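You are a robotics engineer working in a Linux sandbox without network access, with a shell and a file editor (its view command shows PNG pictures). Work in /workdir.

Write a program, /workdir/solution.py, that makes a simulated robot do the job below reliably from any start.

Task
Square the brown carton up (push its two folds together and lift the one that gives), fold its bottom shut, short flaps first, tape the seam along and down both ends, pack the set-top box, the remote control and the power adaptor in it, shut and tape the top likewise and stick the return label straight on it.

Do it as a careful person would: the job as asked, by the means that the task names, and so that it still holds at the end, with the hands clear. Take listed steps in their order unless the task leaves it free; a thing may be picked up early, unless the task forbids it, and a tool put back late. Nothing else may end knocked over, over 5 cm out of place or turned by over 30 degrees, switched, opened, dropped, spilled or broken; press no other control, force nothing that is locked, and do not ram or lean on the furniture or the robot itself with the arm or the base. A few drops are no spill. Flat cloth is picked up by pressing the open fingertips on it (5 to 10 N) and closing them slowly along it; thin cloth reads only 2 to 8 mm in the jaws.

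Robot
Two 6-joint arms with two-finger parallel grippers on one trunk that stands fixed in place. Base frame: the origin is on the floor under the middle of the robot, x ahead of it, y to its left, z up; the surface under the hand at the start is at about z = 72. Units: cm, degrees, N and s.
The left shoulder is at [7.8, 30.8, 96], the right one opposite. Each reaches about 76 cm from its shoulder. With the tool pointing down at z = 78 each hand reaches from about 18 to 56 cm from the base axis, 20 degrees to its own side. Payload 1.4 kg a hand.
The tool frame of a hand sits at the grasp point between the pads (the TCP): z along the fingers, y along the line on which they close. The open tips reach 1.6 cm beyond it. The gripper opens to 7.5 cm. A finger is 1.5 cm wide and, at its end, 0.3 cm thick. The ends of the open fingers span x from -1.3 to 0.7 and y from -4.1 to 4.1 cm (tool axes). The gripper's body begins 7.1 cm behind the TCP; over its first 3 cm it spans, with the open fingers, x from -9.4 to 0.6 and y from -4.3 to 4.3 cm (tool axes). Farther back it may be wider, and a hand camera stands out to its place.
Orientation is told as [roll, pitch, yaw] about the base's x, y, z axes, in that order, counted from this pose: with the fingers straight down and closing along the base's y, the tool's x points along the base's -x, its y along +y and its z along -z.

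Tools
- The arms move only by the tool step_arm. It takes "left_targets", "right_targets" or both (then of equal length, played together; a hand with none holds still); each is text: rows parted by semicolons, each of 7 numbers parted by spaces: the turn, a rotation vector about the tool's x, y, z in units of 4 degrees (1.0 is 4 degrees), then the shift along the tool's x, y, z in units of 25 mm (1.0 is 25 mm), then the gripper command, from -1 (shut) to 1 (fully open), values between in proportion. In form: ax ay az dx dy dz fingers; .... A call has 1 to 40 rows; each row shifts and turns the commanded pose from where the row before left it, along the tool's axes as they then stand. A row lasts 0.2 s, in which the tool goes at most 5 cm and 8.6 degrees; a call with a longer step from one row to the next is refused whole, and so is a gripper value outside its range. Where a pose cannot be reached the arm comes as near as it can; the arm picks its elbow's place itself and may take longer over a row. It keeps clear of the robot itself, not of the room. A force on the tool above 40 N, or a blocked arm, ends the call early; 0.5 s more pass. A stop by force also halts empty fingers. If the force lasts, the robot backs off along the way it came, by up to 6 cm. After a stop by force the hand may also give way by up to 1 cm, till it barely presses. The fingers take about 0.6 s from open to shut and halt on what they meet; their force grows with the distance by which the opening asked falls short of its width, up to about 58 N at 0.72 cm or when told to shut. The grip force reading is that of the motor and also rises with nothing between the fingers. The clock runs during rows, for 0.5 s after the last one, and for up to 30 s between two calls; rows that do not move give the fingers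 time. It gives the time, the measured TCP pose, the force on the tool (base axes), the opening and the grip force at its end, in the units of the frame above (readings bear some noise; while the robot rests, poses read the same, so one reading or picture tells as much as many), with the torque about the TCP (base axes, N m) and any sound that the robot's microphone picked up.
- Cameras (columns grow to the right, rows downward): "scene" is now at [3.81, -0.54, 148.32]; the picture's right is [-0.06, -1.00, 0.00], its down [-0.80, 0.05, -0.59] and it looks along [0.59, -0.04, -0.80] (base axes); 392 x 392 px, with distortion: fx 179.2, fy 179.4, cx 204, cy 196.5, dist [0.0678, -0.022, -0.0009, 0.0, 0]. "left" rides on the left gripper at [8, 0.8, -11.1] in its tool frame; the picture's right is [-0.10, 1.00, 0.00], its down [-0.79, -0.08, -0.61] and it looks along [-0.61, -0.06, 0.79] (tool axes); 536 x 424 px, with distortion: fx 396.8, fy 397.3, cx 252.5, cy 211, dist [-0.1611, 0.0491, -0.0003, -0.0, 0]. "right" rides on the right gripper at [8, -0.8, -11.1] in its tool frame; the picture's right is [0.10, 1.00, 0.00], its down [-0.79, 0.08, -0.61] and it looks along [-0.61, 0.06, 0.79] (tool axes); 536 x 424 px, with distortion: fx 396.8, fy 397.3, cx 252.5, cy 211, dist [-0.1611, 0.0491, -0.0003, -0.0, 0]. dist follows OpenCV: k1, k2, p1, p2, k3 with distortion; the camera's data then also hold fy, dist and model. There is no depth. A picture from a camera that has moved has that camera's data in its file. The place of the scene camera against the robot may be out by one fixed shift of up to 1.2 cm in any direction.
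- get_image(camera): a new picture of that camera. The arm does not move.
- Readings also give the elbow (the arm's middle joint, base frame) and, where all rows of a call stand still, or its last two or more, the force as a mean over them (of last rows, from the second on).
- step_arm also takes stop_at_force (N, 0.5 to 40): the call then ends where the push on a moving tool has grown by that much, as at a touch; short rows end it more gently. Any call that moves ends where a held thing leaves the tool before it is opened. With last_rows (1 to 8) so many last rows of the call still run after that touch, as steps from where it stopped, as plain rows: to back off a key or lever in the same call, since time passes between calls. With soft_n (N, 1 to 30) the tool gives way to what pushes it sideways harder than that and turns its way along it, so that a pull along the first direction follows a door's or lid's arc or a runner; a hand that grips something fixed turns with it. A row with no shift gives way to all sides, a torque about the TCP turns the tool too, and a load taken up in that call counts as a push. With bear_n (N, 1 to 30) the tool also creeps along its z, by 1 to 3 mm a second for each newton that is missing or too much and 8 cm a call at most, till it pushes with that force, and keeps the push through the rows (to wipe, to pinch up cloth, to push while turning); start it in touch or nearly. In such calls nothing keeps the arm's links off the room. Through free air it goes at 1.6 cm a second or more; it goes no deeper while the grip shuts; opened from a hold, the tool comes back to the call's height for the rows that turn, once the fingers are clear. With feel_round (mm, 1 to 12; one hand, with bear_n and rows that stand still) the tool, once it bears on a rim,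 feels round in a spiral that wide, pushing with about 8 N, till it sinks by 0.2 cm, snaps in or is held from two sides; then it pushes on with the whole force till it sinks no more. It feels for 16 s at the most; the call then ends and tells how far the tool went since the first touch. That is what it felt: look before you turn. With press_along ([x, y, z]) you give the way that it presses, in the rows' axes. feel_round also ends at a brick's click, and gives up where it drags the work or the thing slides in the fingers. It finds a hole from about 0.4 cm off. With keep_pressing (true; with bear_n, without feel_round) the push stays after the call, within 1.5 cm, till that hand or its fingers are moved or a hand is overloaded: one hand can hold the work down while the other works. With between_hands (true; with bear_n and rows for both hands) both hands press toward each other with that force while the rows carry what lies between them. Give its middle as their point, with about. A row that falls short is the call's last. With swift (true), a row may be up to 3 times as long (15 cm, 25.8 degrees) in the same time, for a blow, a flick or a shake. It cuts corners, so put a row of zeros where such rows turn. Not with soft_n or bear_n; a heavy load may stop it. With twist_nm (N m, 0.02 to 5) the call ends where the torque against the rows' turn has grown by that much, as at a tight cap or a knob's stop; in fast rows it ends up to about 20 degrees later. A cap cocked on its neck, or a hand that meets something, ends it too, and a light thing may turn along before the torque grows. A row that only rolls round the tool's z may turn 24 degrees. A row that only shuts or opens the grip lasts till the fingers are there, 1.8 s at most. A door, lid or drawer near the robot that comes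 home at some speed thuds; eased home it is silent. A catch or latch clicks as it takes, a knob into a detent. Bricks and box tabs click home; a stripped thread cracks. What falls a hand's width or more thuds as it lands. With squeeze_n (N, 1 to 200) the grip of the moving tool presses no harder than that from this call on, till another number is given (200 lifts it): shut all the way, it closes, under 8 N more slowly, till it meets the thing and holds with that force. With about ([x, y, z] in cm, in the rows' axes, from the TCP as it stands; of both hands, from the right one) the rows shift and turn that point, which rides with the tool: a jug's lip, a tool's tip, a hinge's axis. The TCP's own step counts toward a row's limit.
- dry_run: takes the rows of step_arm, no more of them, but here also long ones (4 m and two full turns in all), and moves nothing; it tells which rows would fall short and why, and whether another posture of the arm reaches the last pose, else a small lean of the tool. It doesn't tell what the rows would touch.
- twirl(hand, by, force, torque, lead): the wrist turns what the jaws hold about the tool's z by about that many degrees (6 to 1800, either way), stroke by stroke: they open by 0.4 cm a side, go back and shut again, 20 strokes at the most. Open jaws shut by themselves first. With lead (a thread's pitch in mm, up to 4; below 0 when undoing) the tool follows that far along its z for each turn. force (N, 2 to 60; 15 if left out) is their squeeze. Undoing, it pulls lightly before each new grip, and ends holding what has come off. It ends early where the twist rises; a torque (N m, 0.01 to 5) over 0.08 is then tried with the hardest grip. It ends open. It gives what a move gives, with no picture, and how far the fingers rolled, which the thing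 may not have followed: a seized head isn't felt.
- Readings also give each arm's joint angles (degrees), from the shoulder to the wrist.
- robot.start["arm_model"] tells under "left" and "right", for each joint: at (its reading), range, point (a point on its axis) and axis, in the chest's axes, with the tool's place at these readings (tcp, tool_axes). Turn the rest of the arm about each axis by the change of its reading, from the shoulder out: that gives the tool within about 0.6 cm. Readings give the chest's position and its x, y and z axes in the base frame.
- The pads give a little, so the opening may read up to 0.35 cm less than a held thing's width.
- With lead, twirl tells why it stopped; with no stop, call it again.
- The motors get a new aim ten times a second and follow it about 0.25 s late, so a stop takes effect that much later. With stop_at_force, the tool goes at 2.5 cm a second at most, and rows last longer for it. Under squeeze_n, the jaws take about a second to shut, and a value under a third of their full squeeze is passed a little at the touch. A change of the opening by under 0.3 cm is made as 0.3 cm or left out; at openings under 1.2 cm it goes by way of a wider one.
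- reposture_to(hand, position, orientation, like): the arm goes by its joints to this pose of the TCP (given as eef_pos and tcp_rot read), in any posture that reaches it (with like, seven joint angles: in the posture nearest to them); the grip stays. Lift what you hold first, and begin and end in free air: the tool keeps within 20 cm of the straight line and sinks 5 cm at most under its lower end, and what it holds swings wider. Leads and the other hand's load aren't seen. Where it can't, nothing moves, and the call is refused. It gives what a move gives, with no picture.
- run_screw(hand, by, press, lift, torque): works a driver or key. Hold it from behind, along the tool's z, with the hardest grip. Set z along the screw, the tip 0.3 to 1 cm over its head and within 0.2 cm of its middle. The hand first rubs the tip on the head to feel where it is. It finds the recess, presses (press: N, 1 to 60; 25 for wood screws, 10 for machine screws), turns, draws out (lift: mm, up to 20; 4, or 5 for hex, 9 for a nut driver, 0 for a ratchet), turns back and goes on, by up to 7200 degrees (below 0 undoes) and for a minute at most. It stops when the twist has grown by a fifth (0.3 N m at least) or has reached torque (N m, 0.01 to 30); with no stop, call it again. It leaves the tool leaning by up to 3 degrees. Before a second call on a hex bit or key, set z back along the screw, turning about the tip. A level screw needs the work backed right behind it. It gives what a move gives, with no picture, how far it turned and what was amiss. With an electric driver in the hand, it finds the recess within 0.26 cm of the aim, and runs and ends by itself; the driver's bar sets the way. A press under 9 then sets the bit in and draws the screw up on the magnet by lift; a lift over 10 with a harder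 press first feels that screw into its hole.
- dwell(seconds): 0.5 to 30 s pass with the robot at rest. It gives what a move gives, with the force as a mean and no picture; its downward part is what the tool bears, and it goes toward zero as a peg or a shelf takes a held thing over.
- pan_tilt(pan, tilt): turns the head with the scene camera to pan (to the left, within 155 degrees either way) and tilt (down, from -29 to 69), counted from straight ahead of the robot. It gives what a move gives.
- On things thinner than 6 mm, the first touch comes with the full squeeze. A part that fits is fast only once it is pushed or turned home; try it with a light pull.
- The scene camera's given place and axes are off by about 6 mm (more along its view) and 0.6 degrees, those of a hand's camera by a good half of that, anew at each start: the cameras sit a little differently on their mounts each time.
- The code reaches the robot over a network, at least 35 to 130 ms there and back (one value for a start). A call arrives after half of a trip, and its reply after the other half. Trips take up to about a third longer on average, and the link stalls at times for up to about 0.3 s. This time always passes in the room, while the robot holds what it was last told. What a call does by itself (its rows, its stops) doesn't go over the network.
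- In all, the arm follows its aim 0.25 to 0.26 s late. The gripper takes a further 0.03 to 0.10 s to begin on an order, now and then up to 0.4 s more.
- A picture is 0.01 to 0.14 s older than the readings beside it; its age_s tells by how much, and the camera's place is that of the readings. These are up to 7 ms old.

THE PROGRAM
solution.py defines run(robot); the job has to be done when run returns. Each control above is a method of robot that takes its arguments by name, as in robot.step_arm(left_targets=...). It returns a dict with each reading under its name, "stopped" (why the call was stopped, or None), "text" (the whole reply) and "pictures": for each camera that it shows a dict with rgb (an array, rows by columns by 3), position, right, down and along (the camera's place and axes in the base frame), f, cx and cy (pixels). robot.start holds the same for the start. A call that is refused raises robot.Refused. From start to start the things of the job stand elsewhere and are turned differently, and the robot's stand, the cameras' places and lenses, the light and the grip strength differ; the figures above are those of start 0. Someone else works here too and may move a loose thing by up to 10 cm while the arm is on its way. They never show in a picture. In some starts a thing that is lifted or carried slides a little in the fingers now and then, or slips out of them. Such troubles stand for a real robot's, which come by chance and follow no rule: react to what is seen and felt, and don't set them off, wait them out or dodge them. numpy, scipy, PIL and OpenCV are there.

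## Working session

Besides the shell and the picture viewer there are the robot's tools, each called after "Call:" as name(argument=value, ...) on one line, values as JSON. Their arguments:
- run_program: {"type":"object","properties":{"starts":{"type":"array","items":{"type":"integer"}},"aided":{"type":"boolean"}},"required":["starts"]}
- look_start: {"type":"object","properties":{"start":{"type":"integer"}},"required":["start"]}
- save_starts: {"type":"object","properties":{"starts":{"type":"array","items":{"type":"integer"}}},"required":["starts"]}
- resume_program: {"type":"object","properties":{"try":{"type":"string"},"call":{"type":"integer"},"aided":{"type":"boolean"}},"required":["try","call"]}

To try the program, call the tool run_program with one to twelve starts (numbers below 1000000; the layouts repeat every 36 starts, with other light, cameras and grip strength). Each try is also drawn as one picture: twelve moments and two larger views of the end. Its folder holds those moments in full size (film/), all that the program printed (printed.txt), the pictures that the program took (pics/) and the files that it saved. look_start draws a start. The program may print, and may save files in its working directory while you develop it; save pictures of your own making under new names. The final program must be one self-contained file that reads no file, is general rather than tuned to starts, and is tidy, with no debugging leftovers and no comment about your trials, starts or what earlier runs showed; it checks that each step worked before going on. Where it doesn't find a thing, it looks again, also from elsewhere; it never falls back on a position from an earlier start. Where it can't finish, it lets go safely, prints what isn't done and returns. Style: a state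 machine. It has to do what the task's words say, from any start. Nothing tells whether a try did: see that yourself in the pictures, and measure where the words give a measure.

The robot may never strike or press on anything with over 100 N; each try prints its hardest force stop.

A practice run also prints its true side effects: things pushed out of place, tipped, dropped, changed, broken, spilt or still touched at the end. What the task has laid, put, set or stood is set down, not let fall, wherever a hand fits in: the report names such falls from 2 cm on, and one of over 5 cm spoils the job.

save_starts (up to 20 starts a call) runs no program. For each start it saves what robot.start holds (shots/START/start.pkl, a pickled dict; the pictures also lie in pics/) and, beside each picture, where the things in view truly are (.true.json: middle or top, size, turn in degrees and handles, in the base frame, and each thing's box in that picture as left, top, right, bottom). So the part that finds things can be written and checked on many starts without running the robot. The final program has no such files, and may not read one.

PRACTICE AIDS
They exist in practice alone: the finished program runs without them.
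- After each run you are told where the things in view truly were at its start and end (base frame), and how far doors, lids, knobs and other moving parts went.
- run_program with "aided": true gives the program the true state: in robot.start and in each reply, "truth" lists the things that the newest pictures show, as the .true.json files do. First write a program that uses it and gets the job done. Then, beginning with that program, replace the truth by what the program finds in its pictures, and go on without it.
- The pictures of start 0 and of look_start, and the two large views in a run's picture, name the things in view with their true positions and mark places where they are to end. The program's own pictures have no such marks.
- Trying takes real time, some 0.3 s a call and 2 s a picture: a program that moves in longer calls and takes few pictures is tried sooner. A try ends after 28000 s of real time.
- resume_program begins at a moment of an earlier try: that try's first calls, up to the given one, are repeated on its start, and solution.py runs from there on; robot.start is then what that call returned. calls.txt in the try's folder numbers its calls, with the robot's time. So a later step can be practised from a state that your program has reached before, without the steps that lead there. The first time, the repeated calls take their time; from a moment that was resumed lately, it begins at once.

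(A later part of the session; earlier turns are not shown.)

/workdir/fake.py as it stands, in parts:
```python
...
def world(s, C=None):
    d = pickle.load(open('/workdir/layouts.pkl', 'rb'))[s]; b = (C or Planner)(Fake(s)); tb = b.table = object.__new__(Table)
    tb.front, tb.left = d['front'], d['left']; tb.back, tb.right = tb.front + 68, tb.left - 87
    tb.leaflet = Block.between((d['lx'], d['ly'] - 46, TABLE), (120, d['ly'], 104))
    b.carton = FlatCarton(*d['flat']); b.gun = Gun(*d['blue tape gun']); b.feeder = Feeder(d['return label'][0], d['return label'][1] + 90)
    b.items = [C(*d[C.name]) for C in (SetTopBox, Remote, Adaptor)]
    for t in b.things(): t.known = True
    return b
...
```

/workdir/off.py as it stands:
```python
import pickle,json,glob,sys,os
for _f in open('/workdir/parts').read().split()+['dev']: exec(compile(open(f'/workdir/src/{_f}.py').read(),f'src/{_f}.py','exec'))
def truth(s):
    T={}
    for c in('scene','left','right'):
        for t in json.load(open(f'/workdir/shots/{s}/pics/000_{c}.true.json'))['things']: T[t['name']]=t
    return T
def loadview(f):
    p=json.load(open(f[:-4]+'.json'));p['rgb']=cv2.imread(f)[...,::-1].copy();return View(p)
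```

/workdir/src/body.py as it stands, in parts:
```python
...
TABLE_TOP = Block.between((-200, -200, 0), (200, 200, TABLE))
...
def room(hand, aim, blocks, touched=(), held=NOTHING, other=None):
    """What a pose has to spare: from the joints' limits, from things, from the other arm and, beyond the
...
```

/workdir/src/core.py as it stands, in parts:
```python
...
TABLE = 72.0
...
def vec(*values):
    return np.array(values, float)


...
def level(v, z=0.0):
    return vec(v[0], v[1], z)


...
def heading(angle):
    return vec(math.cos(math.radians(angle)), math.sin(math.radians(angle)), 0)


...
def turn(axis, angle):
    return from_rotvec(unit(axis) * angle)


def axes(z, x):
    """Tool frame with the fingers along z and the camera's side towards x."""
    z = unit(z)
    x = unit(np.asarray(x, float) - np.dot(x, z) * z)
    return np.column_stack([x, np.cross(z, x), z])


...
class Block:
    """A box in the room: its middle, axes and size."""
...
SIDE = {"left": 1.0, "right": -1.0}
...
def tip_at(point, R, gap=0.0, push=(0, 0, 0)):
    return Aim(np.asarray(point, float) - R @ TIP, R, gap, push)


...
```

```bash
cd /workdir; cat src/moves.py src/job.py src/dev.py
```

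```text
# ---------------------------------------------------------------- handling things

class Handler(Planner):
    """The moves that the steps are made of."""

    def go(self, ways, **options):
        if not self.arms.move(ways, **options):
            raise Trouble("an arm was stopped")

    def through(self, stops, **options):
        """Moves through a list of stops, each with an aim for the same hands."""
        self.go({hand: [stop[hand] for stop in stops] for hand in stops[0]}, **options)

    def holding(self, hand):
        return hand in self.held and abs(self.arms.opening(hand) - self.held[hand][0].width) < 0.8

    def pick(self, thing, grasp):
        arms, hand, gap = self.arms, grasp.hand, min(WIDEST, thing.width + 3)
        self.rest(OTHER[hand])
        self.come_to(thing, {hand: grasp.hover(thing, gap)})
        self.go({hand: grasp.aim(thing, gap).but(3.2 * Z)}, speed=2)
        arms.settle(hand)
        self.go({hand: grasp.aim(thing, gap)}, speed=1)
        arms.settle(hand, tries=1)
        arms.grip(hand, 0)
        self.held[hand] = (thing, grasp)
        if not self.holding(hand):
            raise Trouble(f"the {thing.name} was missed")
        arms.load[hand] = grasp.load(thing)
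        self.go({hand: grasp.hover(thing, 0)}, speed=1.5)
        self.check_hold(hand)

    def check_hold(self, hand):
        if not self.holding(hand):
            raise Trouble(f"the {self.held[hand][0].name} has slipped out")

    def release(self, hand, place, gap):
        """Opens the hand on a thing that has come to stand at a place."""
        thing, _ = self.held.pop(hand)
        vars(thing).update(vars(place))
        self.arms.load[hand] = Load()
        self.arms.grip(hand, gap)

    def put(self, hand, place):
        arms, (thing, grasp) = self.arms, self.held[hand]
        arms.travel({hand: grasp.hover(place, 0)}, self.obstacles())
        self.check_hold(hand)
        self.go({hand: grasp.aim(place, 0).but(2 * Z)}, speed=2)
        arms.settle(hand)
        self.go({hand: grasp.aim(place, 0).but(-0.3 * Z)}, speed=0.6)
        self.release(hand, place, min(WIDEST, thing.width + 3))
        self.go({hand: grasp.hover(place, None)}, speed=2)

    def direct_grasp(self, thing, wanted):
        grasp, spare = best_of(wanted, lambda grasp: [self.grasp_room(grasp, thing, thing)], 1.0)
        return grasp if spare > 0.15 else None

    def relay(self, thing, wanted, ideal):
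        """Sets a thing where one of the wanted grasps can take it, or draws it nearer if no hand can pinch it."""
        plan = self.plan_relay(thing, wanted, ideal)
        if plan is not None:
            self.pick(thing, plan[0])
            self.put(plan[0].hand, plan[1])
        elif isinstance(thing, Item):
            self.draw_near(thing)
        else:
            raise Trouble(f"the {thing.name} is out of reach")

    def take(self, thing, wanted, ideal):
        """Takes a thing with one of the wanted grasps, after moving it to where that can be done; tells the hand."""
        for _ in range(4):
            grasp = self.direct_grasp(thing, wanted)
            if grasp is not None:
                self.pick(thing, grasp)
                return grasp.hand
            self.relay(thing, wanted, ideal)
        raise Trouble(f"the {thing.name} cannot be taken")

    def drag(self, thing, goal, points, push):
        """Slides a thing over the table under the fingertips."""
        frames, spare = self.plan_drag(thing, goal, points)
        if spare < -0.3:
            raise Trouble(f"the {thing.name} is out of reach")

        def stop(share, up=0.0, push=0.0):
            return {hand: dragging_aim(thing.towards(goal, share), points[hand], frames[hand], up, push) for hand in points}

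        self.come_to(thing, stop(0, 5))
        self.through([stop(0, 1), stop(0, 0, push)], speed=1, hold=1)
        self.through([stop(share, 0, push) for share in np.linspace(0.2, 1, 5)], speed=1, hold=2)
        self.through([stop(1), stop(1, 5)], speed=1.5)
        vars(thing).update(at=goal.at, yaw=goal.yaw)

    def draw_near(self, item):
        """Drags an item to the nearest place where a hand can pinch it."""
        grasps = [Grasp(hand, point, R) for point, R in item.holds() for hand in SIDE if abs(R[2, 1]) < 0.05]

        def spares(option):
            place, hand = option
            yield 0.5 + min(self.space(item, item.towards(place, share)) + 2 * (share < 0.3) for share in np.linspace(0.1, 1, 10))
            yield max(self.grasp_room(grasp, item, place) for grasp in grasps)
            yield self.plan_drag(item, place, {hand: 0 * X})[1]

        places = self.places(item, np.arange(26, 66, 3), np.arange(-60, 28, 3), [item.yaw], lambda place: norm(place.at - item.at), 2)
        (place, hand), _ = best_of(((place, hand) for place in places if norm(place.at - item.at) > 3 for hand in SIDE), spares, 1.0)
        self.rest(OTHER[hand])
        self.drag(item, place, {hand: 0.5 * item.R.T @ unit(item.at - place.at)}, 4)
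        self.locate(item, self.views(hand))

    def lead(self, spots_of, goal):
        """Holds the carton between two fingertips by its end walls and leads it to a goal."""
        spots = spots_of(self.carton, goal)
        frames, spare = self.plan_clamp(spots)
        if spare < -0.8:
            raise Trouble("the carton is out of reach")

        def stop(spot, half, push=0.0, up=0.0):
            return {hand: clamp_aim(hand, frames[hand], spot, half, push).but(up * Z) for hand in SIDE}

        self.come_to(self.carton, stop(spots[0], 14.5, up=5))
        spots = spots_of(self.carton, goal)
        self.go(stop(spots[0], 13.5), speed=2)
        self.arms.settle(*SIDE)
        self.go(stop(spots[0], 11.3, 7), speed=0.7, hold=2)
        if abs(norm(self.arms.now("left").tip - self.arms.now("right").tip) - Carton.LENGTH) > 2:
            raise Trouble("the carton is not between the fingers")
        self.through([stop(spot, 11.3, 7) for spot in spots[1:]], speed=1.5, spin=4, hold=1)
        self.through([stop(spots[-1], 11.3), stop(spots[-1], 14), stop(spots[-1], 14.5, up=5)], speed=1.5)
        before = self.carton.but(at=goal.at, yaw=goal.yaw)
        self.rest()
        self.look_round([goal, before] if goal.tumbles != before.tumbles else [goal])

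    def make_ready(self, yaws, spare):
        """Slides the carton to a place where the next step has room, unless it stands at one."""
        now = spare(self.carton)
        if now < 0.4:
            goal, then = self.plan_station(self.carton, yaws, spare, sliding_spots)
            if then > now + 0.2:
                self.lead(sliding_spots, goal)

    def fold(self, flaps, way, rests):
        """Bends two flaps in from outside and holds them till the creases have set."""
        carton = self.carton
        frames, spare = self.plan_folding(carton, flaps)
        if spare < -1:
            raise Trouble("the flaps are out of reach")

        def stop(angle, off=0.0, push=0.0, up=0.0, out=0.0):
            return {hand: flap_aim(carton, k, frames[hand], angle, off, push).but(up * Z + out * carton.hinge(k)[1]) for hand, k in flaps.items()}

        self.come_to(carton, stop(0, 2.5, up=3))
        self.go(stop(0, 1.8), speed=2)
        self.arms.settle(*SIDE)
        self.through([stop(angle, 0, push) for angle, push in way], speed=1, hold=1)
        self.arms.dwell(20)
        self.through([stop(way[-1][0] - 4), stop(way[-1][0] - 4, up=5), stop(70, up=5, out=2), stop(0, 2.5, up=3)], speed=1.5)
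        self.rest()
        guesses = []
        for angles in itertools.product((rests, 0), repeat=2):
            guesses.append(carton.but(flaps=carton.flaps.copy()))
            guesses[-1].flaps[list(flaps.values())] = angles
        self.look_round(guesses)
        if (carton.flaps[list(flaps.values())] < rests).any():
            raise Trouble("a flap has stayed open")

    def let_go(self):
        """Backs both hands off, sets down what they hold and brings them to rest."""
        arms = self.arms
        for hand in SIDE:
            arms.resync(hand)
            if hand in self.held and not self.holding(hand):
                del self.held[hand]
                arms.load[hand] = Load()
                arms.grip(hand, WIDEST)
            aim = arms.aim[hand]
            ways = [aim.but(7 * unit(Z - share * aim.R[:, 2])) for share in (1, 0, 5)] + [aim.but(3 * Z), aim]
            arms.move({hand: best_of(ways, lambda way: [room(hand, way, self.obstacles())], 1.0)[0]}, speed=1.5)
        for hand in list(self.held):
            self.put(hand, self.held[hand][0])
        self.rest()


# ---------------------------------------------------------------- the job

class Job(Handler):
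    """Each state does one step, checks it and returns the next state."""

    WORK_YAWS, TAPE_YAWS = (95, 85, 105), (130, 124, 136)

    def survey(self):
        self.rest()
        self.arms.reply = self.arms.robot.pan_tilt(pan=-18, tilt=58)
        views = self.views()
        self.table = Table(views[0])
        for thing in self.things():
            self.locate(thing, views)
        flat = self.eyes.calibrate(self.carton, self.obstacles() + [Block.between((0, -200, 0), (200, 200, TABLE + 8))])
        if flat is None:
            raise Trouble("the cameras do not agree")
        self.carton, views = flat, self.views()
        self.table = Table(views[0])
        for thing in self.things()[1:]:
            self.locate(thing, views)
        self.gun_home, self.taping = None, [Grasp("right", *next(self.gun.holds()))]
        self.parking = vec(self.table.front + 22, self.table.right, 0)
        return self.park_gun

    def park_gun(self):
        """Lays the gun at the table's right end, turned so that it can be taken for taping."""
        self.look_round()
        plan = self.plan_relay(self.gun, self.taping, self.parking)
        if plan is None:
            raise Trouble("the tape gun is out of reach")
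        self.pick(self.gun, plan[0])
        self.gun_home = self.gun_home or self.gun.but()
        self.put("right", plan[1])
        return self.make_room

    def make_room(self):
        """Drags the flat carton to where both hands get at its folds."""
        self.rest()
        self.look_round()
        flat = self.carton

        def cost(place):
            return 0.5 * abs(place.at[0] - 43) + 0.3 * abs(place.at[1] + 21) + 0.3 * abs(place.yaw + 90)

        def spares(place):
            yield 2.5 + min(self.space(flat, flat.towards(place, k / 6)) for k in range(1, 6))
            yield self.plan_squaring(place)[2]

        goal, spare = best_of(self.places(flat, np.arange(37, 56, 3), np.arange(-36, -12, 2), (-90, -82, -98), cost, 1), spares, 1.0)
        if self.plan_squaring(flat)[2] > 0.5 and (goal is None or cost(flat) < cost(goal) + 4):
            return self.square
        if spare < 0:
            self.clear_area(flat.but(at=vec(max(43, self.table.front + 12), self.table.left - 46, 0), yaw=-90))
            return self.make_room
        goal = flat.towards(goal, min(1, 50 / abs(goal.yaw - flat.yaw + 1e-6)))
        pairs = [{"left": -point, "right": point} for point in (11 * X, vec(9, -8, 0), vec(9, 8, 0), -9 * Y, 9 * Y)]
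        self.drag(flat, goal, best_of(pairs, lambda points: [self.plan_drag(flat, goal, points)[1]], 1.0)[0], 6)
        return self.make_room

    def clear_area(self, place):
        """Moves the item that is most in the way of a place for the carton."""
        item = min((item for item in self.items if item.floor == TABLE), key=lambda item: clearance(item.balls(), place.blocks()))
        self.reserved = [Block(block.centre, block.size + 4, block.R) for block in place.blocks()]
        try:
            self.relay(item, [Grasp(hand, *hold) for hold in item.holds() for hand in SIDE], item.at)
        finally:
            self.reserved = []

    def square(self):
        """Pushes the folds together, lifts the one that gives and bends the walls past square, as they spring back."""
        arms, flat = self.arms, self.carton
        pitch, slide, _ = self.plan_squaring(flat)
        along, raised = heading(flat.yaw), dict.fromkeys(SIDE, 0.0)

        def stop(angle, push=0.0, off=0.0, up=0.0):
            return {hand: squaring_aim(hand, flat, pitch[hand], slide, angle, push, raised[hand] + up).but(-SIDE[hand] * off * along)
                    for hand in SIDE}

        self.come_to(flat, stop(0, off=1.2, up=5))
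        along = heading(flat.yaw)
        self.go(stop(0, off=1.0, up=1.5), speed=2)
        arms.settle(*SIDE)
        self.go({hand: aim.but(push=-1.5 * Z) for hand, aim in stop(0, off=1.0, up=-0.3).items()}, speed=0.7, hold=1)
        for hand, aim in stop(0).items():
            raised[hand] = float(np.clip(arms.now(hand).tip[2] - aim.tip[2], -0.8, 0.8)) + 0.15
        self.through([stop(0, off=1.0, up=0.4), stop(0, up=0.2), stop(2, 3)], speed=0.7, hold=1)
        for push in (14, 17, 20, 22, 24):
            self.go(stop(8, push), speed=1, hold=1)
            if arms.now("right").tip[2] > TABLE + raised["right"] + 1.0:
                break
        else:
            raise Trouble("the fold does not give")
        self.through([stop(*row) for row in ((20, 14), (35, 12), (50, 9), (70, 7), (90, 6), (100, 6), (112, 6))], speed=1, hold=1)

        def pressing(angle, push, off=0.0):
            return stop(angle)["right"].but(off * unit(along + Z), push=-push * Z)

        self.go({"right": pressing(114, 7)}, speed=1)
        left = arms.aim["left"]
        self.go({"left": [left.slack(0.7 * Z - 2 * along), left.slack(4 * Z - 6 * along)]}, speed=1.5)
        self.go({"right": [pressing(angle, 6) for angle in (122, 130, 137)]}, speed=1)
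        arms.dwell(15)
        self.go({"right": [pressing(angle, 0, off) for angle, off in ((130, 0), (118, 0.3), (105, 1), (92, 2), (80, 3))]}, speed=1.5)
        squared = Carton(flat.at + (slide - 7.5) * along, flat.yaw + 180).but(known=True)
        self.carton = squared.but()
        self.rest()
        self.look_round([squared, flat])
        if isinstance(self.carton, FlatCarton):
            raise Trouble("the carton has fallen flat again")
        return self.tumble

    def tumble(self):
        """Tips the carton a quarter turn away from the robot."""
        self.look_round()
        carton, after = self.carton, self.carton.tumbles + 1

        def tumble_room(place):
            return self.plan_clamp(tumble_spots(place, place))[1]

        def next_room(place):
            return tumble_room(place) if after == 2 else self.packing_room(place) if after == 3 else self.plan_folding(place, SHORT_FLAPS)[1]

        landed = carton.but(tumbles=after, skew=0.0, flaps=np.zeros(4))
        goal, spare = self.plan_station(landed, self.WORK_YAWS, next_room, tumble_spots)
        if goal is None or self.plan_clamp(tumble_spots(carton, goal))[1] < 0.2:
            self.make_ready(self.WORK_YAWS, tumble_room)
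            goal, spare = self.plan_station(landed, self.WORK_YAWS, next_room, tumble_spots)
        if goal is None:
            raise Trouble("there is no room to turn the carton")
        self.lead(tumble_spots, goal)
        if carton.tumbles != after:
            raise Trouble("the carton has not turned over")
        return (self.fold_short, self.tumble, self.pack)[after - 1]

    def fold_short(self):
        self.look_round()
        self.make_ready(self.WORK_YAWS, lambda place: self.plan_folding(place, SHORT_FLAPS)[1])
        self.fold(SHORT_FLAPS, SHORT_FOLD, 87)
        return self.fold_long

    def fold_long(self):
        self.look_round()
        self.make_ready(self.TAPE_YAWS, lambda place: min(self.plan_taping(place)[2], self.plan_folding(place, LONG_FLAPS)[1]))
        self.fold(LONG_FLAPS, LONG_FOLD, 53)
        return self.tape

    def tape(self):
        """Runs the gun up one end wall, along the seam and down the other, while the left hand holds the flaps down."""
        arms, carton = self.arms, self.carton
        self.look_round()
        self.make_ready(self.TAPE_YAWS, lambda place: self.plan_taping(place)[2])
        self.take(self.gun, self.taping, self.parking)
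        straddle, steady, _ = self.plan_taping(carton)
        arms.travel({"right": roller_aim(carton, -17, 3, -10)}, self.obstacles())
        self.come_to(carton, {"left": straddle_aim(carton, straddle, 7.5)})
        self.check_hold("right")
        self.go({"left": straddle_aim(carton, straddle, 6), "right": roller_aim(carton, *TAPE_START[0])}, speed=1.5)
        arms.settle(*SIDE)
        self.go({"left": [straddle_aim(carton, straddle, up, push) for up, push in ((3.7, 2), (2.2, 7), (0.7, 12), (0.5, 15))]}, speed=1)
        arms.heard = ""
        self.go({"right": [roller_aim(carton, *row) for row in TAPE_START[1:]]}, speed=0.7)
        left = arms.aim["left"]
        self.go({"left": [left.slack(), left.slack(3 * Z + 2 * carton.along)]}, speed=1)
        self.go({"left": [left.slack(5 * Z + 3 * carton.along + 6 * carton.away, 0), steady_aim(carton, steady, 3)]})
        arms.settle("left")
        self.go({"left": steady_aim(carton, steady, 0, 10)}, speed=1)
        self.go({"right": [roller_aim(carton, *row) for row in TAPE_END + TAPE_CUT]}, speed=0.7)
        self.go({"left": [steady_aim(carton, steady, 0), steady_aim(carton, steady, 4).but(2 * carton.away)]}, speed=1)
        cut = "snap" in arms.heard
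        self.check_hold("right")
        self.put("right", self.gun)
        self.rest()
        self.look_round([carton.but(flaps=np.full(4, 90.0)), carton.but()])
        if not cut or carton.flaps.min() < 90:
            raise Trouble("the tape does not hold the flaps")
        return self.tumble if carton.tumbles == 1 else self.return_gun

    def packing_room(self, place):
        return min(self.packing_grasps(self.items[0], place)[1] + 0.3, self.plan_folding(place, SHORT_FLAPS)[1])

    def pack(self):
        """Lowers the next item into the carton."""
        arms, carton = self.arms, self.carton
        item = next((item for item in self.items if item.floor == TABLE), None)
        if item is None:
            return self.fold_short
        self.rest()
        self.look_round()
        self.locate(item, self.views())
        self.make_ready(self.WORK_YAWS, self.packing_room)
        hand = self.take(item, self.packing_grasps(item, carton)[0], vec(38, 2, 0))
        grasp = self.held[hand][1]
        place, lean, _ = self.plan_packing(item, grasp, carton)
        self.come_to(carton, {hand: packing_way(grasp, place, carton, lean)[0]})
        self.check_hold(hand)
        place, lean, _ = self.plan_packing(item, grasp, carton)
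        way = packing_way(grasp, place, carton, lean)
        for aim in way[:-1]:
            self.go({hand: aim}, speed=1.5)
            arms.settle(hand, tries=1)
        self.go({hand: way[-1].but(-0.3 * Z)}, speed=0.6)
        self.release(hand, place, item.width + 0.9)
        self.go({hand: packing_way(grasp, place, carton, lean, item.width + 0.9)[-2::-1]}, speed=1.5)
        return self.pack

    def return_gun(self):
        self.look_round()
        home = self.gun_home
        wanted = [grasp for grasp in (Grasp("right", *hold) for hold in self.gun.holds()) if self.grasp_room(grasp, self.gun, home) > 0.2]
        self.put(self.take(self.gun, wanted, self.parking), home)
        return self.label

    def label(self):
        self.rest()
        return None

    def step(self, state):
        try:
            return state()
        except Trouble as trouble:
            print(f"{state.__name__}: {trouble}")
            self.let_go()
            return state

    def run(self, state):
        visits = {}
        while state is not None and visits.get(state, 0) < 7:
            visits[state] = visits.get(state, 0) + 1
            state = self.step(state)


def run(robot):
    job = Job(robot)
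    job.run(job.survey)


import pickle, base64, time, io, zlib
np.set_printoptions(precision=2, suppress=True, linewidth=200)
def f1(v): return ' '.join('%.1f' % x for x in np.ravel(v))
def to_rpy(R): return Rotation.from_matrix(R @ DOWN).as_euler("xyz", degrees=True)
def frame(T):
    g = lambda n: T.get('brown carton ' + n if n else 'brown carton')
    u = next(vec(*g(n)['axis']) * s for n, s in (('back bottom flap', 1), ('front bottom flap', -1), ('back top flap', -1), ('front top flap', 1)) if g(n))
    v = next(-vec(*g(n)['axis']) for n in ('left wall', 'back wall', 'right wall') if g(n))
    u = unit(u); v = unit(v - (v @ u) * u); w = np.cross(u, v)
    cs = [vec(*g(n)['centre']) + o for n, o in (('left wall', 10.85 * u), ('right wall', -10.85 * u)) if g(n)] or [vec(*g(n)['centre']) + o for n, o in (('back wall', -7.6 * w), ('', 7.6 * w)) if g(n)]
    return np.mean(cs, 0), u, v, w
class Spy:
    def __init__(s, robot, n=0): s._r, s.n, s.start, s.T, s.log = robot, n, robot.start, {}, []
    def __getattr__(s, k):
        f = getattr(s._r, k)
        def g(*a, **kw):
            s.n += 1; r = f(*a, **kw)
            if r.get('truth'): s.T = {t['name']: t for t in r['truth']}; s.log.append((s.n, s.T))
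            if r.get('stopped'): print('STOP', s.n, r['stopped'])
            for l in r.get('text', '').split('\n'):
                if 'out of reach' in l or 'heard' in l: print('  #%d' % s.n, l[:90])
            s.last = r
            return r
        return g
class Plain(pickle.Pickler):
    def reducer_override(s, o):
        if isinstance(o, Spy): return str, ('ROBOT',)
        if type(o).__module__ == Aim.__module__ and not isinstance(o, type) and hasattr(o, '__dict__') and not callable(o): return dict, ({'__cls': type(o).__name__, '__d': o.__dict__},)
        return NotImplemented
def revive(o, robot, seen=None):
    seen = {} if seen is None else seen
    if isinstance(o, str) and o == 'ROBOT': return robot
    if isinstance(o, dict):
        if '__cls' in o:
            if id(o) not in seen:
                seen[id(o)] = x = object.__new__(globals()[o['__cls']]); x.__dict__.update(revive(o['__d'], robot, seen))
            return seen[id(o)]
        return {k: revive(v, robot, seen) for k, v in o.items()}
    if isinstance(o, (list, tuple)): return type(o)(revive(v, robot, seen) for v in o)
    return o
RESUME = []
STOP_AT = None; TRACE = SLOW = ()
class Dev(Job):
    def say(s, *a): print(*a, flush=True)
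    def true_carton(s):
        T = s.arms.robot.T
        try: c, u, v, w = frame(T)
        except Exception: return '?'
        g = lambda n: T.get('brown carton ' + n, {}).get('now')
        sk = g('left wall') if g('left wall') is not None else 180 - (g('back wall') or 999)
        if isinstance(s.carton, FlatCarton):
            if 'brown carton inside' not in T: return 'flat? w%.0f' % sk
            t = T['brown carton inside']; return 'flat e[%s %.1f] w%.0f' % (f1((s.carton.at - vec(*t['top']) - 4.2 * heading(t['yaw'] + 90) - 7.5 * heading(t['yaw']) - s.gauge)[:2]), s.carton.yaw - t['yaw'], sk)
        end = 'bottom' if s.carton.tumbles < 2 else 'top'
        fl = ','.join('-' if g(f'{n} {end} flap') is None else '%.0f' % g(f'{n} {end} flap') for n in ('left', 'right', 'front', 'back'))
        return 'T%d @%.0f,%.0f,%.0f e[%s %.1f] w%.0f/%.0f f%s' % (s.carton.tumbles, *s.carton.at[:2], s.carton.yaw, f1(s.carton.centre - c - s.gauge), wrap(s.carton.yaw - bearing(u), 180), sk, 90 + s.carton.skew, fl)
    def go(s, ways, **o):
        try: super().go(ways, **o)
        finally:
            if s.name in TRACE:
                last = {h: w[-1] if isinstance(w, list) else w for h, w in ways.items()}
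                s.say(s.arms.robot.n, ' | '.join('%s z%.1f d[%s] P[%s] F[%s] r%.0f' % (h[0], s.arms.now(h).tip[2], f1(s.arms.now(h).p + s.arms.now(h).R @ a.at - a.point), ' '.join('%.0f' % x for x in a.push), ' '.join('%.0f' % x for x in s.arms.reply[h + '_force']), norm(rotvec(s.arms.now(h).R @ a.R.T))) for h, a in last.items()))
    def through(s, stops, **o):
        if s.name in SLOW:
            for x in stops: s.go(x, **{k: v for k, v in o.items() if k != 'hold'}); s.arms.robot.get_image(camera='scene'); s.say('   ', s.tilt())
        else: super().through(stops, **o)
    def tilt(s):
        try: c, u, v, w = frame(s.arms.robot.T); return 'c[%s] v[%s] %s' % (f1(c + s.gauge), f1(v), s.true_carton().split(' w')[1])
        except Exception: return '?'
    def step(s, state):
        s.name = name = state.__name__; n = s.arms.robot.n
        b = io.BytesIO(); Plain(b).dump((s, name)); open('mark_%d.pkl' % n, 'wb').write(zlib.compress(b.getvalue()))
        s.count[name] = s.count.get(name, 0) + 1
        if any(x in (name, (name, s.count[name])) for x in (STOP_AT if isinstance(STOP_AT, list) else [STOP_AT])): return None
        try: return super().step(state)
        finally:
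            if name == 'survey' and 'brown carton inside' in s.arms.robot.T:
                t = s.arms.robot.T['brown carton inside']; s.gauge = level(s.carton.at - vec(*t['top']) - 4.2 * heading(t['yaw'] + 90) - 7.5 * heading(t['yaw'])); s.say('gauge', f1(s.gauge[:2]))
            elif s.arms.robot.T: s.say('%d %s:' % (n, name), s.true_carton())
            else: s.say('%d %s' % (n, name), end='; ')
def run(robot):
    spy = Spy(robot)
    for t, n, blob in RESUME:
        if abs(robot.start['t'] - t) < 0.3 or len(RESUME) == 1:
            spy.n = n; job, name = revive(pickle.loads(zlib.decompress(base64.b64decode(blob))), spy); job.arms.reply = robot.start; job.count = {}
            return job.run(getattr(job, name))
    job = Dev(spy); job.gauge = np.zeros(3); job.count = {}
    job.run(job.survey)
```

```bash
cd /workdir; cat src/cam.py src/eyes.py; cat fake.py
```

```text
# ---------------------------------------------------------------- pictures

def ramp(value, low, high):
    return np.clip((value - low) / (high - low), 0, 1)


class View:
    """A picture freed of distortion, with its camera. The columns of R are its right, its down and the line of sight."""

    def __init__(self, picture):
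        self.at = np.asarray(picture["position"], float)
        u, _, vt = np.linalg.svd(np.column_stack([picture["right"], picture["down"], picture["along"]]))
        self.R = u @ vt
        self.focal, self.middle = vec(picture["f"], picture.get("fy", picture["f"])), vec(picture["cx"], picture["cy"])
        K = np.r_[np.c_[np.diag(self.focal), self.middle], [Z]]
        rgb = np.asarray(picture["rgb"], np.float32)
        maps = cv2.initUndistortRectifyMap(K, vec(*picture.get("dist", np.zeros(5))), None, K, rgb.shape[1::-1], cv2.CV_32FC1)
        self.rgb = np.maximum(cv2.remap(rgb, *maps, cv2.INTER_CUBIC), 0)
        self.open = cv2.remap(np.ones(rgb.shape[:2], np.float32), *maps, cv2.INTER_LINEAR) > 0.99

    def local(self, points):
        return (points - self.at) @ self.R

    def pixels(self, local):
        return local[..., :2] / np.maximum(local[..., 2:], 0.5) * self.focal + self.middle

    def project(self, points):
        return self.pixels(self.local(points))

    def rays(self, pixels):
        """Lines of sight in the camera's own axes."""
        return np.concatenate([(pixels - self.middle) / self.focal, np.ones_like(pixels[..., :1])], -1)

    def on_level(self, pixels, z):
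        rays = self.rays(np.asarray(pixels, float)) @ self.R.T
        return self.at + rays * (z - self.at[2]) / np.minimum(rays[..., 2:], -1e-3)

    def shape(self, pixel_groups):
        """Mask of the convex hulls of groups of pixels."""
        mask = np.zeros(self.open.shape, np.uint8)
        for pixels in pixel_groups:
            corners = np.round(16 * np.clip(pixels.reshape(-1, 2), -2000, 2500)).astype(np.int32)
            cv2.fillConvexPoly(mask, cv2.convexHull(corners), 1, shift=4)
        return mask > 0

    def without(self, ball_groups, pad):
        """The same view with all that these bodies cover left out."""
        ring, groups = np.array([heading(a)[:2] for a in range(0, 360, 45)]), []
        for balls in ball_groups:
            local = self.local(balls[:, :3])
            ahead = local[:, 2] > 1.5
            if ahead.any():
                radius = (balls[ahead, 3] + pad) * self.focal[0] / local[ahead, 2]
                groups.append(self.pixels(local[ahead])[:, None] + radius[:, None, None] * ring)
        rest = copy.copy(self)
        rest.open = self.open & ~self.shape(groups)
        return rest

    def table_colour(self):
        """The colour of the lit table top: the greenest that is common where the table must be."""
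        rows, cols = np.indices(self.open.shape)
        spot = self.on_level(np.stack([cols, rows], -1), TABLE)
        rgb = cv2.GaussianBlur(self.rgb, (0, 0), 1) + 1
        colours = rgb[self.open & (rgb[..., 1] > 50) & (np.abs(spot[..., :2] - (56, -22)) < (20, 34)).all(-1)]
        if len(colours) < 300:
            return None
        redness = np.log(colours[:, 0] / colours[:, 1])
        steps = np.arange(-0.5, 0.5, 0.01)
        counts = np.array([(np.abs(redness - step) < 0.025).sum() for step in steps])
        first = int(np.argmax(counts > 0.2 * counts.max()))
        colours = colours[np.abs(redness - steps[first + counts[first:first + 8].argmax()]) < 0.03]
        return np.median(colours[colours[:, 1] >= np.median(colours[:, 1])], 0)

    def balance(self, table_colour):
        """Works out the colour measures, in which the lit table is a neutral 1."""
        self.rgb = self.rgb / table_colour.astype(np.float32)
        r, g, b = np.moveaxis(cv2.GaussianBlur(self.rgb, (0, 0), 0.5), -1, 0)
        self.light, self.warm = (r + g + b) / 3, r - b
        self.warmth, self.redness = (r - b) / (r + b + 0.12), (r - g) / (r + g + 0.12)
        self.pinkness = (r + b - 2 * g) / (2 * g + 0.12)


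def sample(image, pixels):
    pixels = pixels.astype(np.float32)
    return cv2.remap(image.astype(np.float32), pixels[..., 0], pixels[..., 1], cv2.INTER_LINEAR)


class Look:
    """How a kind of thing shows in a view: how like it each pixel is, and a measure that steps at its edge."""

    def __init__(self, view, likeness, contrast):
        self.view, self.likeness, self.contrast = view, likeness.astype(np.float32), contrast
        self.votes = np.where(view.open, 2 * self.likeness - 1, 0).astype(np.float32)

    def cover(self, faces):
        return self.view.shape(self.view.project(faces))

    def score(self, faces):
        """The votes within an outline, weighted by the size of a pixel on the table."""
        return float(self.votes[self.cover(faces)].sum() * ((self.view.at[2] - TABLE) / self.view.focal[0]) ** 2)

    def agreement(self, faces):
        """Which share of an outline is in sight, and how well it is filled by the thing and only just."""
        inside = self.cover(faces)
        width = 2 * max(2, round(0.08 * math.sqrt(inside.sum()))) + 1
        ring = (cv2.dilate(inside.astype(np.uint8), np.ones((width, width))) > 0) & ~inside & self.view.open
        seen = inside & self.view.open
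        filled = self.likeness[seen].sum() / (seen.sum() + self.likeness[ring].sum() + 1)
        return seen.sum() / (inside.sum() + 1), float(filled)

    def edges(self, faces, reach, shares):
        """For points on the outline of faces (camera axes): which are usable, their normals and the edge's pixels."""
        view = self.view
        points = edge_points(faces, shares)
        pixels = view.pixels(points)
        along = view.pixels(points + 0.01 * (np.roll(faces, -1, 1) - faces)[:, :, None]) - pixels
        normals = along[..., ::-1] * (1, -1) / (np.linalg.norm(along, axis=-1, keepdims=True) + 1e-9)
        inward = view.pixels(points + 0.01 * (faces.mean(1)[:, None, None] - points)) - pixels
        normals *= -np.sign((normals * inward).sum(-1, keepdims=True))
        pixels, normals = pixels.reshape(-1, 2), normals.reshape(-1, 2)
        usable = ~pierces(view.rays(pixels + 0.3 * normals), faces) & (points[..., 2].ravel() > 3)
        offsets = np.arange(-reach - 3, reach + 3.1, 0.5)
        lines = pixels[:, None] + offsets[:, None] * normals[:, None]
        like, contrast, seen = (sample(image, lines) for image in (self.likeness, self.contrast, view.open))
        window = lambda image, a, b: sum(image[:, 6 + k:len(offsets) - 6 + k] for k in range(a, b + 1)) / (b - a + 1)
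        step = np.maximum(window(contrast, -3, -1) - window(contrast, 1, 3), 0)
        gate = ramp(window(like, -6, -2) - window(like, 2, 6), 0.15, 0.6) * (window(seen, -6, 6) > 0.99)
        strength = step * gate / (1 + (offsets[6:-6] / reach) ** 2)
        peak = strength.argmax(1)
        near = np.abs(np.arange(strength.shape[1]) - peak[:, None]) <= 3
        found = (near * step ** 3 * offsets[6:-6]).sum(1) / ((near * step ** 3).sum(1) + 1e-12)
        usable &= (gate[np.arange(len(peak)), peak] > 0.5) & (strength.max(1) > 0.01) & (seen[:, len(offsets) // 2] > 0.99)
        return usable, normals[usable], (pixels + found[:, None] * normals)[usable]


def edge_points(faces, shares):
    return faces[:, :, None] + shares[:, None] * (np.roll(faces, -1, 1) - faces)[:, :, None]


def pierces(rays, faces):
    """Whether rays from the origin go through any of the parallelograms."""
    frames = np.stack([faces[:, 0], faces[:, 1] - faces[:, 0], faces[:, 3] - faces[:, 0]], -1)
    k = np.einsum("fij,nj->nfi", np.linalg.pinv(frames), rays)
    return ((k[..., 1:] > 0) & (k[..., 1:] < k[..., :1])).all(-1).any(1)


def fit_edges(looks, model, spread, reaches, noise, start=None):
    """Fits numbers, each about 0 with its spread, so that the outlines of model(numbers) lie on the looks' edges.

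    The model gives faces in each camera's axes. Reach and noise are in cm at the thing. Returns the numbers,
    how uncertain they still are, and for each look how many edge points agree."""
    spread, shares = np.asarray(spread, float), np.linspace(0.06, 0.94, 9)
    x = np.zeros(len(spread)) if start is None else start / spread
    for reach in reaches:
        faces = model(x * spread)
        scales = [look.view.focal[0] / np.median(f[..., 2]) for look, f in zip(looks, faces)]
        edges = [look.edges(f, max(2, round(reach * scale)), shares) for look, f, scale in zip(looks, faces, scales)]

        def misses(x):
            return [((look.view.pixels(edge_points(f, shares).reshape(-1, 3)[usable]) - target) * normals).sum(1) / scale
                    for look, f, scale, (usable, normals, target) in zip(looks, model(x * spread), scales, edges)]

        parts = misses(x)
        miss = np.concatenate(parts)
        slope = np.array([np.concatenate(misses(x + 1e-3 * e)) - miss for e in np.eye(len(x))]).T / 1e-3
        share = np.concatenate([np.full(len(part), 8 / max(len(part), 20)) for part in parts]) / noise ** 2
        step = np.zeros(len(x))
        for width in (2 * reach, reach / 2, reach / 4, reach / 5):
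            weight = share / (1 + ((miss + slope @ step) / width) ** 2) ** 2
            normal = slope.T @ (weight[:, None] * slope) + np.eye(len(x))
            step = -np.linalg.solve(normal, slope.T @ (weight * miss) + x)
        x = x + step
    return x * spread, np.sqrt(np.diag(np.linalg.inv(normal))) * spread, [int((np.abs(m) < 0.35).sum()) for m in misses(x)]


PLAN_CORNER, PLAN_STEP, PLAN_SHAPE = vec(100, 45, 0), 0.4, (220, 320)


def plan_spots(z):
    """The places that the pixels of a plan of the table stand for."""
    rows, cols = np.indices(PLAN_SHAPE)
    return level(PLAN_CORNER, z) - PLAN_STEP * (rows[..., None] * X + cols[..., None] * Y)


def plan(view, image, z):
    return sample(image, view.project(plan_spots(z)))


def search_plan(look, outlines, z, allowed):
    """Where on the table an outline fits best. The outlines are faces about a middle: {yaw: (middle, faces)}."""
    view, best = look.view, (-np.inf, None, None)
    votes = plan(view, look.votes, z)
    for yaw, (middle, faces) in outlines.items():
        spots = (level(middle, z) - view.on_level(view.project(faces), z))[..., 1::-1] / PLAN_STEP
        half = int(np.abs(spots).max()) + 5
        inside = np.zeros((2 * half + 1,) * 2, np.uint8)
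        for face in spots:
            cv2.fillConvexPoly(inside, np.round(16 * (face + half)).astype(np.int32), 1, shift=4)
        pattern = 1.5 * inside - 0.5 * cv2.dilate(inside, np.ones((7, 7)))
        score = np.where(allowed, cv2.filter2D(votes, -1, pattern, borderType=cv2.BORDER_CONSTANT), -np.inf)
        row, col = np.unravel_index(score.argmax(), score.shape)
        if score[row, col] > best[0]:
            best = (score[row, col], PLAN_CORNER - PLAN_STEP * vec(row, col, 0), float(yaw))
    return best[1:]


# ---------------------------------------------------------------- the cameras

class Eyes:
    """Takes pictures and places them in the one frame that the cameras and the arms share."""

    FIX_SPREAD = {"scene": (0.5, 0.5, 0.6, 0.4, 0.4, 0.4), "left": (0.2,) * 3 + (0.25,) * 3, "right": (0.2,) * 3 + (0.25,) * 3}
    OFFSET_SPREAD = (1, 1, 1, 3, 2, 2)

    def __init__(self, arms):
        self.arms, self.mount, self.colour = arms, {}, {}
        self.fix = {camera: np.zeros(6) for camera in self.FIX_SPREAD}
        for hand in SIDE:
            view, (p, R) = View(arms.robot.start["pictures"][hand]), arms.reading(hand)
            self.mount[hand] = (R.T @ (view.at - p), R.T @ view.R)

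    def told(self, camera, view):
        """What the robot tells of a camera's place: the pose itself, or the arm's joint angles."""
        if camera == "scene":
            return view.at, view.R
        at, R = self.mount[camera]
        return solve_arm(camera, view.at - view.R @ R.T @ at, view.R @ R.T)[0]

    def place(self, camera, told, fix, offset):
        if camera == "scene":
            return told[0] + fix[:3], told[1] @ from_rotvec(fix[3:])
        (p, R), (at, mounted) = arm_pose(camera, told + offset), self.mount[camera]
        return p + R @ (at + fix[:3]), R @ mounted @ from_rotvec(fix[3:])

    def picture(self, camera):
        """A view in plain colours with the robot's own parts left out, and what was told of its place."""
        arms = self.arms
        view = View(arms.robot.get_image(camera=camera)["pictures"][camera])
        told = self.told(camera, view)
        view.at, view.R = self.place(camera, told, self.fix[camera], arms.offset.get(camera))
        for hand in SIDE:
            aim = arms.now(hand)
            parts, held = arm_parts(hand, aim), placed(arms.load[hand].balls, aim.p, aim.R)
            view = view.without(parts[:3], 0.35) if hand == camera else view.without(parts, 0.9)
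            view = view.without([held], 0.6)
        return view, told

    def view(self, camera):
        view = self.picture(camera)[0]
        if camera not in self.colour:
            self.learn_colour(camera, [view])
        view.balance(self.colour[camera])
        return view

    def learn_colour(self, camera, views):
        colours = [colour for colour in (view.table_colour() for view in views) if colour is not None]
        if not colours:
            raise Trouble(f"the {camera} camera does not see the table")
        self.colour[camera] = np.median(colours, 0)

    def aim_at(self, hand, target, eye, roll=0.0):
        """The pose of a hand whose camera looks from eye, with the target clear of the fingers."""
        along = unit(target - eye)
        right = unit(np.cross(Z, target - shoulder(hand)))
        right = unit(right - (right @ along) * along)
        camera = turn(along, roll) @ np.column_stack([right, np.cross(along, right), along]) @ turn(X, -9)
        R = camera @ self.mount[hand][1].T
        return Aim(eye - R @ self.mount[hand][0], R, WIDEST)

    def lookouts(self, hand, target, blocks, count, distances=(27, 40), slopes=(35, 85)):
        """Free poses from which a hand sees the target, as unlike each other as can be."""
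        rng, found, other = np.random.default_rng(0), [], self.arms.balls(OTHER[hand])
        for _ in range(4000):
            way, slope = heading(bearing(shoulder(hand) - target) + rng.uniform(-80, 80)), heading(rng.uniform(*slopes))
            aim = self.aim_at(hand, target, target + rng.uniform(*distances) * (slope[0] * way + slope[1] * Z), rng.uniform(-70, 70))
            if margin(hand, aim) > 8 and room(hand, aim, blocks, other=other) > 1.5:
                found.append(aim)
            if len(found) == 8 * count:
                break
        if len(found) < count:
            raise Trouble(f"the {hand} hand finds no place to look from")
        angles, picked = np.array([solve_arm(hand, aim.p, aim.R)[0] for aim in found]), [0]
        while len(picked) < count:
            picked.append(int(cdist(angles, angles[picked]).min(1).argmax()))
        return [found[k] for k in sorted(picked, key=lambda k: angles[k, 5])]

    def calibrate(self, flat, blocks):
        """Lets both hands look at the flat carton from many sides; finds the joints' offsets and the cameras' errors.

        Returns the carton as it lies in the shared frame, or None if the pictures do not agree."""
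        arms, shots = self.arms, [("scene", *self.picture("scene"))]
        for hand in SIDE:
            for aim in self.lookouts(hand, level(flat.at, flat.height), blocks, 8):
                arms.travel({hand: aim}, blocks)
                shots.append((hand, *self.picture(hand)))
            arms.travel({hand: rest_aim(hand)}, blocks)
            self.learn_colour(hand, [view for camera, view, _ in shots if camera == hand])
        shots.append(("scene", *self.picture("scene")))
        for camera, view, _ in shots:
            view.balance(self.colour[camera])
        looks = [flat.look(view) for _, view, _ in shots]
        if fitted(flat, looks[:1]).way_from(fitted(flat, looks[-1:], (4, 3, 2, 1, 0.6))) > 0.6:
            return None

        def unpack(numbers):
            parts = np.split(numbers[3:], 5)
            return dict(zip(self.FIX_SPREAD, parts)), dict(zip(SIDE, parts[3:]))

        def model(numbers):
            (fix, offset), faces = unpack(numbers), flat.shifted(numbers).faces()
            places = [self.place(camera, told, fix[camera], offset.get(camera)) for camera, _, told in shots]
            return [(faces - at) @ R for at, R in places]

        spread = np.concatenate([(2, 2, 3), *self.FIX_SPREAD.values(), self.OFFSET_SPREAD, self.OFFSET_SPREAD])
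        numbers, _, agreeing = fit_edges(looks, model, spread, (6, 5, 4, 3, 2, 1.2, 0.8, 0.6, 0.6), 0.12)
        if min(sum(n >= 12 for n, shot in zip(agreeing, shots) if shot[0] == hand) for hand in SIDE) < 6:
            return None
        self.fix, arms.offset = unpack(numbers)
        for hand in SIDE:
            arms.resync(hand)
        return flat.shifted(numbers)
from off import *
class Fake:
    """ideal arms; pictures replayed from a run folder"""
    class Refused(Exception): pass
    def __init__(s, start, folder=None):
        s.start = pickle.load(open(f'/workdir/shots/{start}/start.pkl', 'rb')); s.r = dict(s.start); s.r['stopped'] = None; s.r['text'] = ''; s.t = 0
        s.pics = sorted(glob.glob(f'{folder}/pics/*.png'))[3:] if folder else []
        s.pose = {h: (vec(*s.r[h + '_eef_pos']), Rotation.from_euler('xyz', s.r[h + '_tcp_rot'], degrees=True).as_matrix() @ DOWN) for h in SIDE}; s.width = {h: 0 for h in SIDE}
    def step_arm(s, left_targets=None, right_targets=None, **k):
        for h, t in (('left', left_targets), ('right', right_targets)):
            if not t: continue
            p, R = s.pose[h]
            for row in t.split(';'):
                v = vec(*map(float, row.split())); p = p + R @ v[3:6] * 2.5; R = R @ from_rotvec(v[:3] * 4)
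            s.pose[h] = p, R; s.r[h + '_eef_pos'] = list(p); s.r[h + '_tcp_rot'] = list(to_rpy(R)); s.r[h + '_opening'] = max(s.width[h], (v[6] + 1) * 3.75)
        s.t += 0.5 + 0.2 * len((left_targets or right_targets).split(';')); s.r['t'] = s.t
        return dict(s.r)
    def pan_tilt(s, **k): return dict(s.r)
    def dwell(s, seconds): s.t += seconds; return dict(s.r)
    def get_image(s, camera):
        f = s.pics.pop(0); assert camera in f, (camera, f)
        p = json.load(open(f[:-4] + '.json')); p['rgb'] = cv2.imread(f)[..., ::-1].copy()
        return dict(s.r, pictures={camera: p})
def drawn(v, faces, scale=1.0, pts=None, flip=False):
    im = cv2.resize(np.clip(v.rgb[..., ::-1] * 150 * (.5 + .5 * v.open[..., None]), 0, 255).astype(np.uint8), None, fx=scale, fy=scale, interpolation=cv2.INTER_CUBIC if scale > 1 else cv2.INTER_AREA)
    for q in v.project(faces): cv2.polylines(im, [np.round(((np.clip(q, -2000, 2000) + .5) * scale - .5) * 16).astype(np.int32)], True, (0, 255, 255), 1, cv2.LINE_AA, 4)
    return im[::-1, ::-1].copy() if flip else im
def sheetpng(ims, cols, out='/workdir/v/a.png'):
    H = max(i.shape[0] for i in ims); W = max(i.shape[1] for i in ims); ims = [cv2.copyMakeBorder(i, 0, H - i.shape[0], 0, W - i.shape[1], 0) for i in ims]
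    while len(ims) % cols: ims.append(ims[0] * 0)
    cv2.imwrite(out, np.vstack([np.hstack(ims[i:i + cols]) for i in range(0, len(ims), cols)]))
def world(s, C=None):
    d = pickle.load(open('/workdir/layouts.pkl', 'rb'))[s]; b = (C or Planner)(Fake(s)); tb = b.table = object.__new__(Table)
    tb.front, tb.left = d['front'], d['left']; tb.back, tb.right = tb.front + 68, tb.left - 87
    tb.leaflet = Block.between((d['lx'], d['ly'] - 46, TABLE), (120, d['ly'], 104))
    b.carton = FlatCarton(*d['flat']); b.gun = Gun(*d['blue tape gun']); b.feeder = Feeder(d['return label'][0], d['return label'][1] + 90)
    b.items = [C(*d[C.name]) for C in (SetTopBox, Remote, Adaptor)]
    for t in b.things(): t.known = True
    return b
def loadmark(run, n):
    f = glob.glob(f'/workdir/runs/{run}/mark_{n}.pkl')[0]
    return revive(pickle.loads(zlib.decompress(open(f, 'rb').read())), Fake(0))[0]
def runview(job, f, rest=True):
    """a picture of a run as the program saw it (arms at rest masked)"""
    cam = f.split('_')[-1][:-4]; v = loadview(f); E = job.eyes
    v.at, v.R = E.place(cam, E.told(cam, v), E.fix[cam], job.arms.offset.get(cam))
    if cam == 'scene' and rest: v = v.without(sum((arm_parts(h, rest_aim(h)) for h in SIDE), []), .9)
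    v.balance(E.colour[cam]); return v
```

```bash
cd /workdir; grep -n "def " ex/lib.py; sed -n '/def tipup/,/^def /p' ex/lib.py; ls runs | tail -20; ls runs/045* runs/043*
```

```text
1:def lw(d):
4:def square(d):
13:    def aims(F, th, s=0, tl=30, lift=0, tr=-20, dn=0):
17:    def go(*a, **k):
33:def tipup(d, near, height, far, tall, to):
36:    def hands(mid, p, half, F=0, dn=0):
46:def standing(d):
49:def shortflaps(d, hold=20):
51:    def hands(a, r=5.3, off=0.5, F=0):
57:    def tell(a):
68:def longflaps(d, hold=20):
70:    def hands(a, r=6.0, off=0.5, F=0):
76:    def tell(a):
90:def gun_grip(P, yaw, flip, ga=-5.0, dz=-0.3, gap=None):
93:def gun_aim(p, t, th, push=(0, 0, 0), ga=-5.0, dz=-0.3):
97:def gunstate(d, cam=None, tag=''):
103:def park(d, to=(47, -52), yaw=50):
109:def takegun(d):
114:def pose(d, cam='scene'):
117:def stylus(hand, points, out, tau, least=8):
126:def carry(d, to, psi, z=86, top=94.5):
129:    def hand(h, R, k, half, F=0):
140:def flaphand(hinge, out, R, a, off=0.0, F=0, reach=1.8):
146:def longhands(c, t, a, off=0.0, F=0, rim=4.8):
150:def lean(out, tau, back, rho):
152:def longflaps(d, hold=20):
154:    def tell(a):
167:def holdflaps(d, c, t, at=8.5, rim=5.0, F=15, pitch=42):
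173:def roll(d, way, cam=None):
180:def things(d):
185:def lead(d, spots, F=4, top=97):
188:    def hand(h, R, k, half, F=0):
202:def tumble(d, near, height, far, beyond, to, psi, F=4):
210:def putgun(d, at=(49, -50), yaw=42):
def tipup(d, near, height, far, tall, to):
    """clamp at (near of centre, height); pivot 'far' beyond the centre"""
    T = d.T('scene'); c, u, v, w = frame(T); u = unit(u * (1, 1, 0)); v = np.cross(Z, u); B = np.column_stack([v, -u, Z])
    def hands(mid, p, half, F=0, dn=0):
        return [tip_at(mid - s * half * u, B @ turn(Y, -p) @ turn(X, -s * 40) @ DOWN, 0, push=s * F * u - dn * Z) for s in (1, -1)]
    g = vec(c[0], c[1], 72 + height) - near * v; piv = vec(c[0], c[1], 72) + far * v
    d.swing(*hands(g + 8 * Z, 40, 16)); d.move(*hands(g, 40, 13))
    d.move(*hands(g, 40, 11.2, 5), speed=0.7, hold=2); state(d)
    for a in (15, 30, 45, 60, 70, 80, 90):
        p = piv + turn(u, -a) @ (g - piv) + to * min(1, a / 60) - 0.4 * (a > 50) * Z
        d.move(*hands(p, 40 - 40 * a / 90, 11.2, 5), speed=1.5); state(d, tag=a)
    d.move(*hands(p, 0, 11.2, 0), speed=1)
    d.move(*hands(p, 0, 14, 0), speed=1); d.show(); state(d, 'scene')
def standing(d):
038_start14
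039_start13
039_start14
039_start22
039_start25
040_start0
040_start16
040_start20
040_start24
040_start27
040_start3
040_start32
040_start7
041_start14
041_start4
042_start4
043_start14
043_start4
044_start14
045_start4
runs/043_start14:
calls.txt
film
film.png
mark_0.pkl
mark_117.pkl
mark_135.pkl
mark_154.pkl
mark_170.pkl
mark_185.pkl
mark_40.pkl
mark_59.pkl
mark_61.pkl
mark_80.pkl
mark_98.pkl
pics
printed.txt
solution.py

runs/043_start4:
calls.txt
film
film.png
mark_0.pkl
mark_102.pkl
mark_114.pkl
mark_125.pkl
mark_40.pkl
mark_60.pkl
mark_72.pkl
mark_82.pkl
mark_93.pkl
pics
printed.txt
solution.py

runs/045_start4:
calls.txt
film
film.png
mark_72.pkl
mark_84.pkl
pics
printed.txt
solution.py
```

```bash
cd /workdir; cat off.py | head -30; python - <<'E'
from fake import *
import time
b=world(14)
blocks=[TABLE_TOP]
def test(at,yaw,s,gap,k0,hs):
    res={}
    along,away=heading(yaw),heading(yaw-90)
    for hand in SIDE:
        out=SIDE[hand]*along
        best=(-9,None)
        for lam in (30,40,50,60,70,80):
          for mid in range(-40,61,10):
            for flip in (1,-1):
                up=turn(along,-mid)@Z
                z=-out*math.sin(math.radians(lam))-up*math.cos(math.radians(lam))
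                R0=axes(z,flip*up)
                worst=9
                for a,h in zip((0,45,90),hs):
                    R=turn(along,s*(a-45))@R0
                    p=level(at,TABLE+h)+11.3*out
                    slab=Block(level(at,TABLE+12.5),(22.1,40,25),turn(Z,yaw))
                    worst=min(worst,room(hand,tip_at(p,R,gap),blocks,[slab]))
                if worst>best[0]: best=(round(worst,1),lam,mid,flip)
        res[hand]=best
    return res
for at in ((40,-15,0),(45,-15,0),(50,-15,0),(45,-22,0)):
  for s in (1,.7):
    print(at,s,[test(vec(*at),95,s,4,0,hs) for hs in ((7.8,15,12.4),(7.8,10,7))])
E
```

```text
import pickle,json,glob,sys,os
for _f in open('/workdir/parts').read().split()+['dev']: exec(compile(open(f'/workdir/src/{_f}.py').read(),f'src/{_f}.py','exec'))
def truth(s):
    T={}
    for c in('scene','left','right'):
        for t in json.load(open(f'/workdir/shots/{s}/pics/000_{c}.true.json'))['things']: T[t['name']]=t
    return T
def loadview(f):
    p=json.load(open(f[:-4]+'.json'));p['rgb']=cv2.imread(f)[...,::-1].copy();return View(p)
(40, -15, 0) 1 [{'left': (2.5, 60, -10, -1), 'right': (0.9, 50, 30, 1)}, {'left': (2.5, 60, -10, -1), 'right': (1.7, 50, 30, 1)}]
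(40, -15, 0) 0.7 [{'left': (2.5, 60, -20, -1), 'right': (2.2, 50, 30, 1)}, {'left': (2.5, 60, -20, -1), 'right': (2.4, 50, 20, 1)}]
(45, -15, 0) 1 [{'left': (2.5, 60, -10, -1), 'right': (0.6, 50, 40, 1)}, {'left': (2.5, 60, -10, -1), 'right': (0.6, 50, 40, 1)}]
(45, -15, 0) 0.7 [{'left': (2.5, 60, -20, -1), 'right': (2.2, 50, 40, 1)}, {'left': (2.5, 60, -20, -1), 'right': (2.2, 50, 30, 1)}]
(50, -15, 0) 1 [{'left': (2.5, 60, 10, -1), 'right': (-0.1, 40, 40, 1)}, {'left': (2.5, 60, 10, -1), 'right': (-0.1, 50, 40, 1)}]
(50, -15, 0) 0.7 [{'left': (2.5, 60, 0, -1), 'right': (2.3, 50, 50, 1)}, {'left': (2.5, 60, 0, -1), 'right': (2.3, 50, 50, 1)}]
(45, -22, 0) 1 [{'left': (2.5, 60, -10, -1), 'right': (0.1, 40, 40, 1)}, {'left': (2.5, 60, -10, -1), 'right': (0.1, 40, 40, 1)}]
(45, -22, 0) 0.7 [{'left': (2.5, 60, -20, -1), 'right': (1.2, 50, 40, 1)}, {'left': (2.5, 60, -20, -1), 'right': (1.6, 50, 40, 1)}]
```

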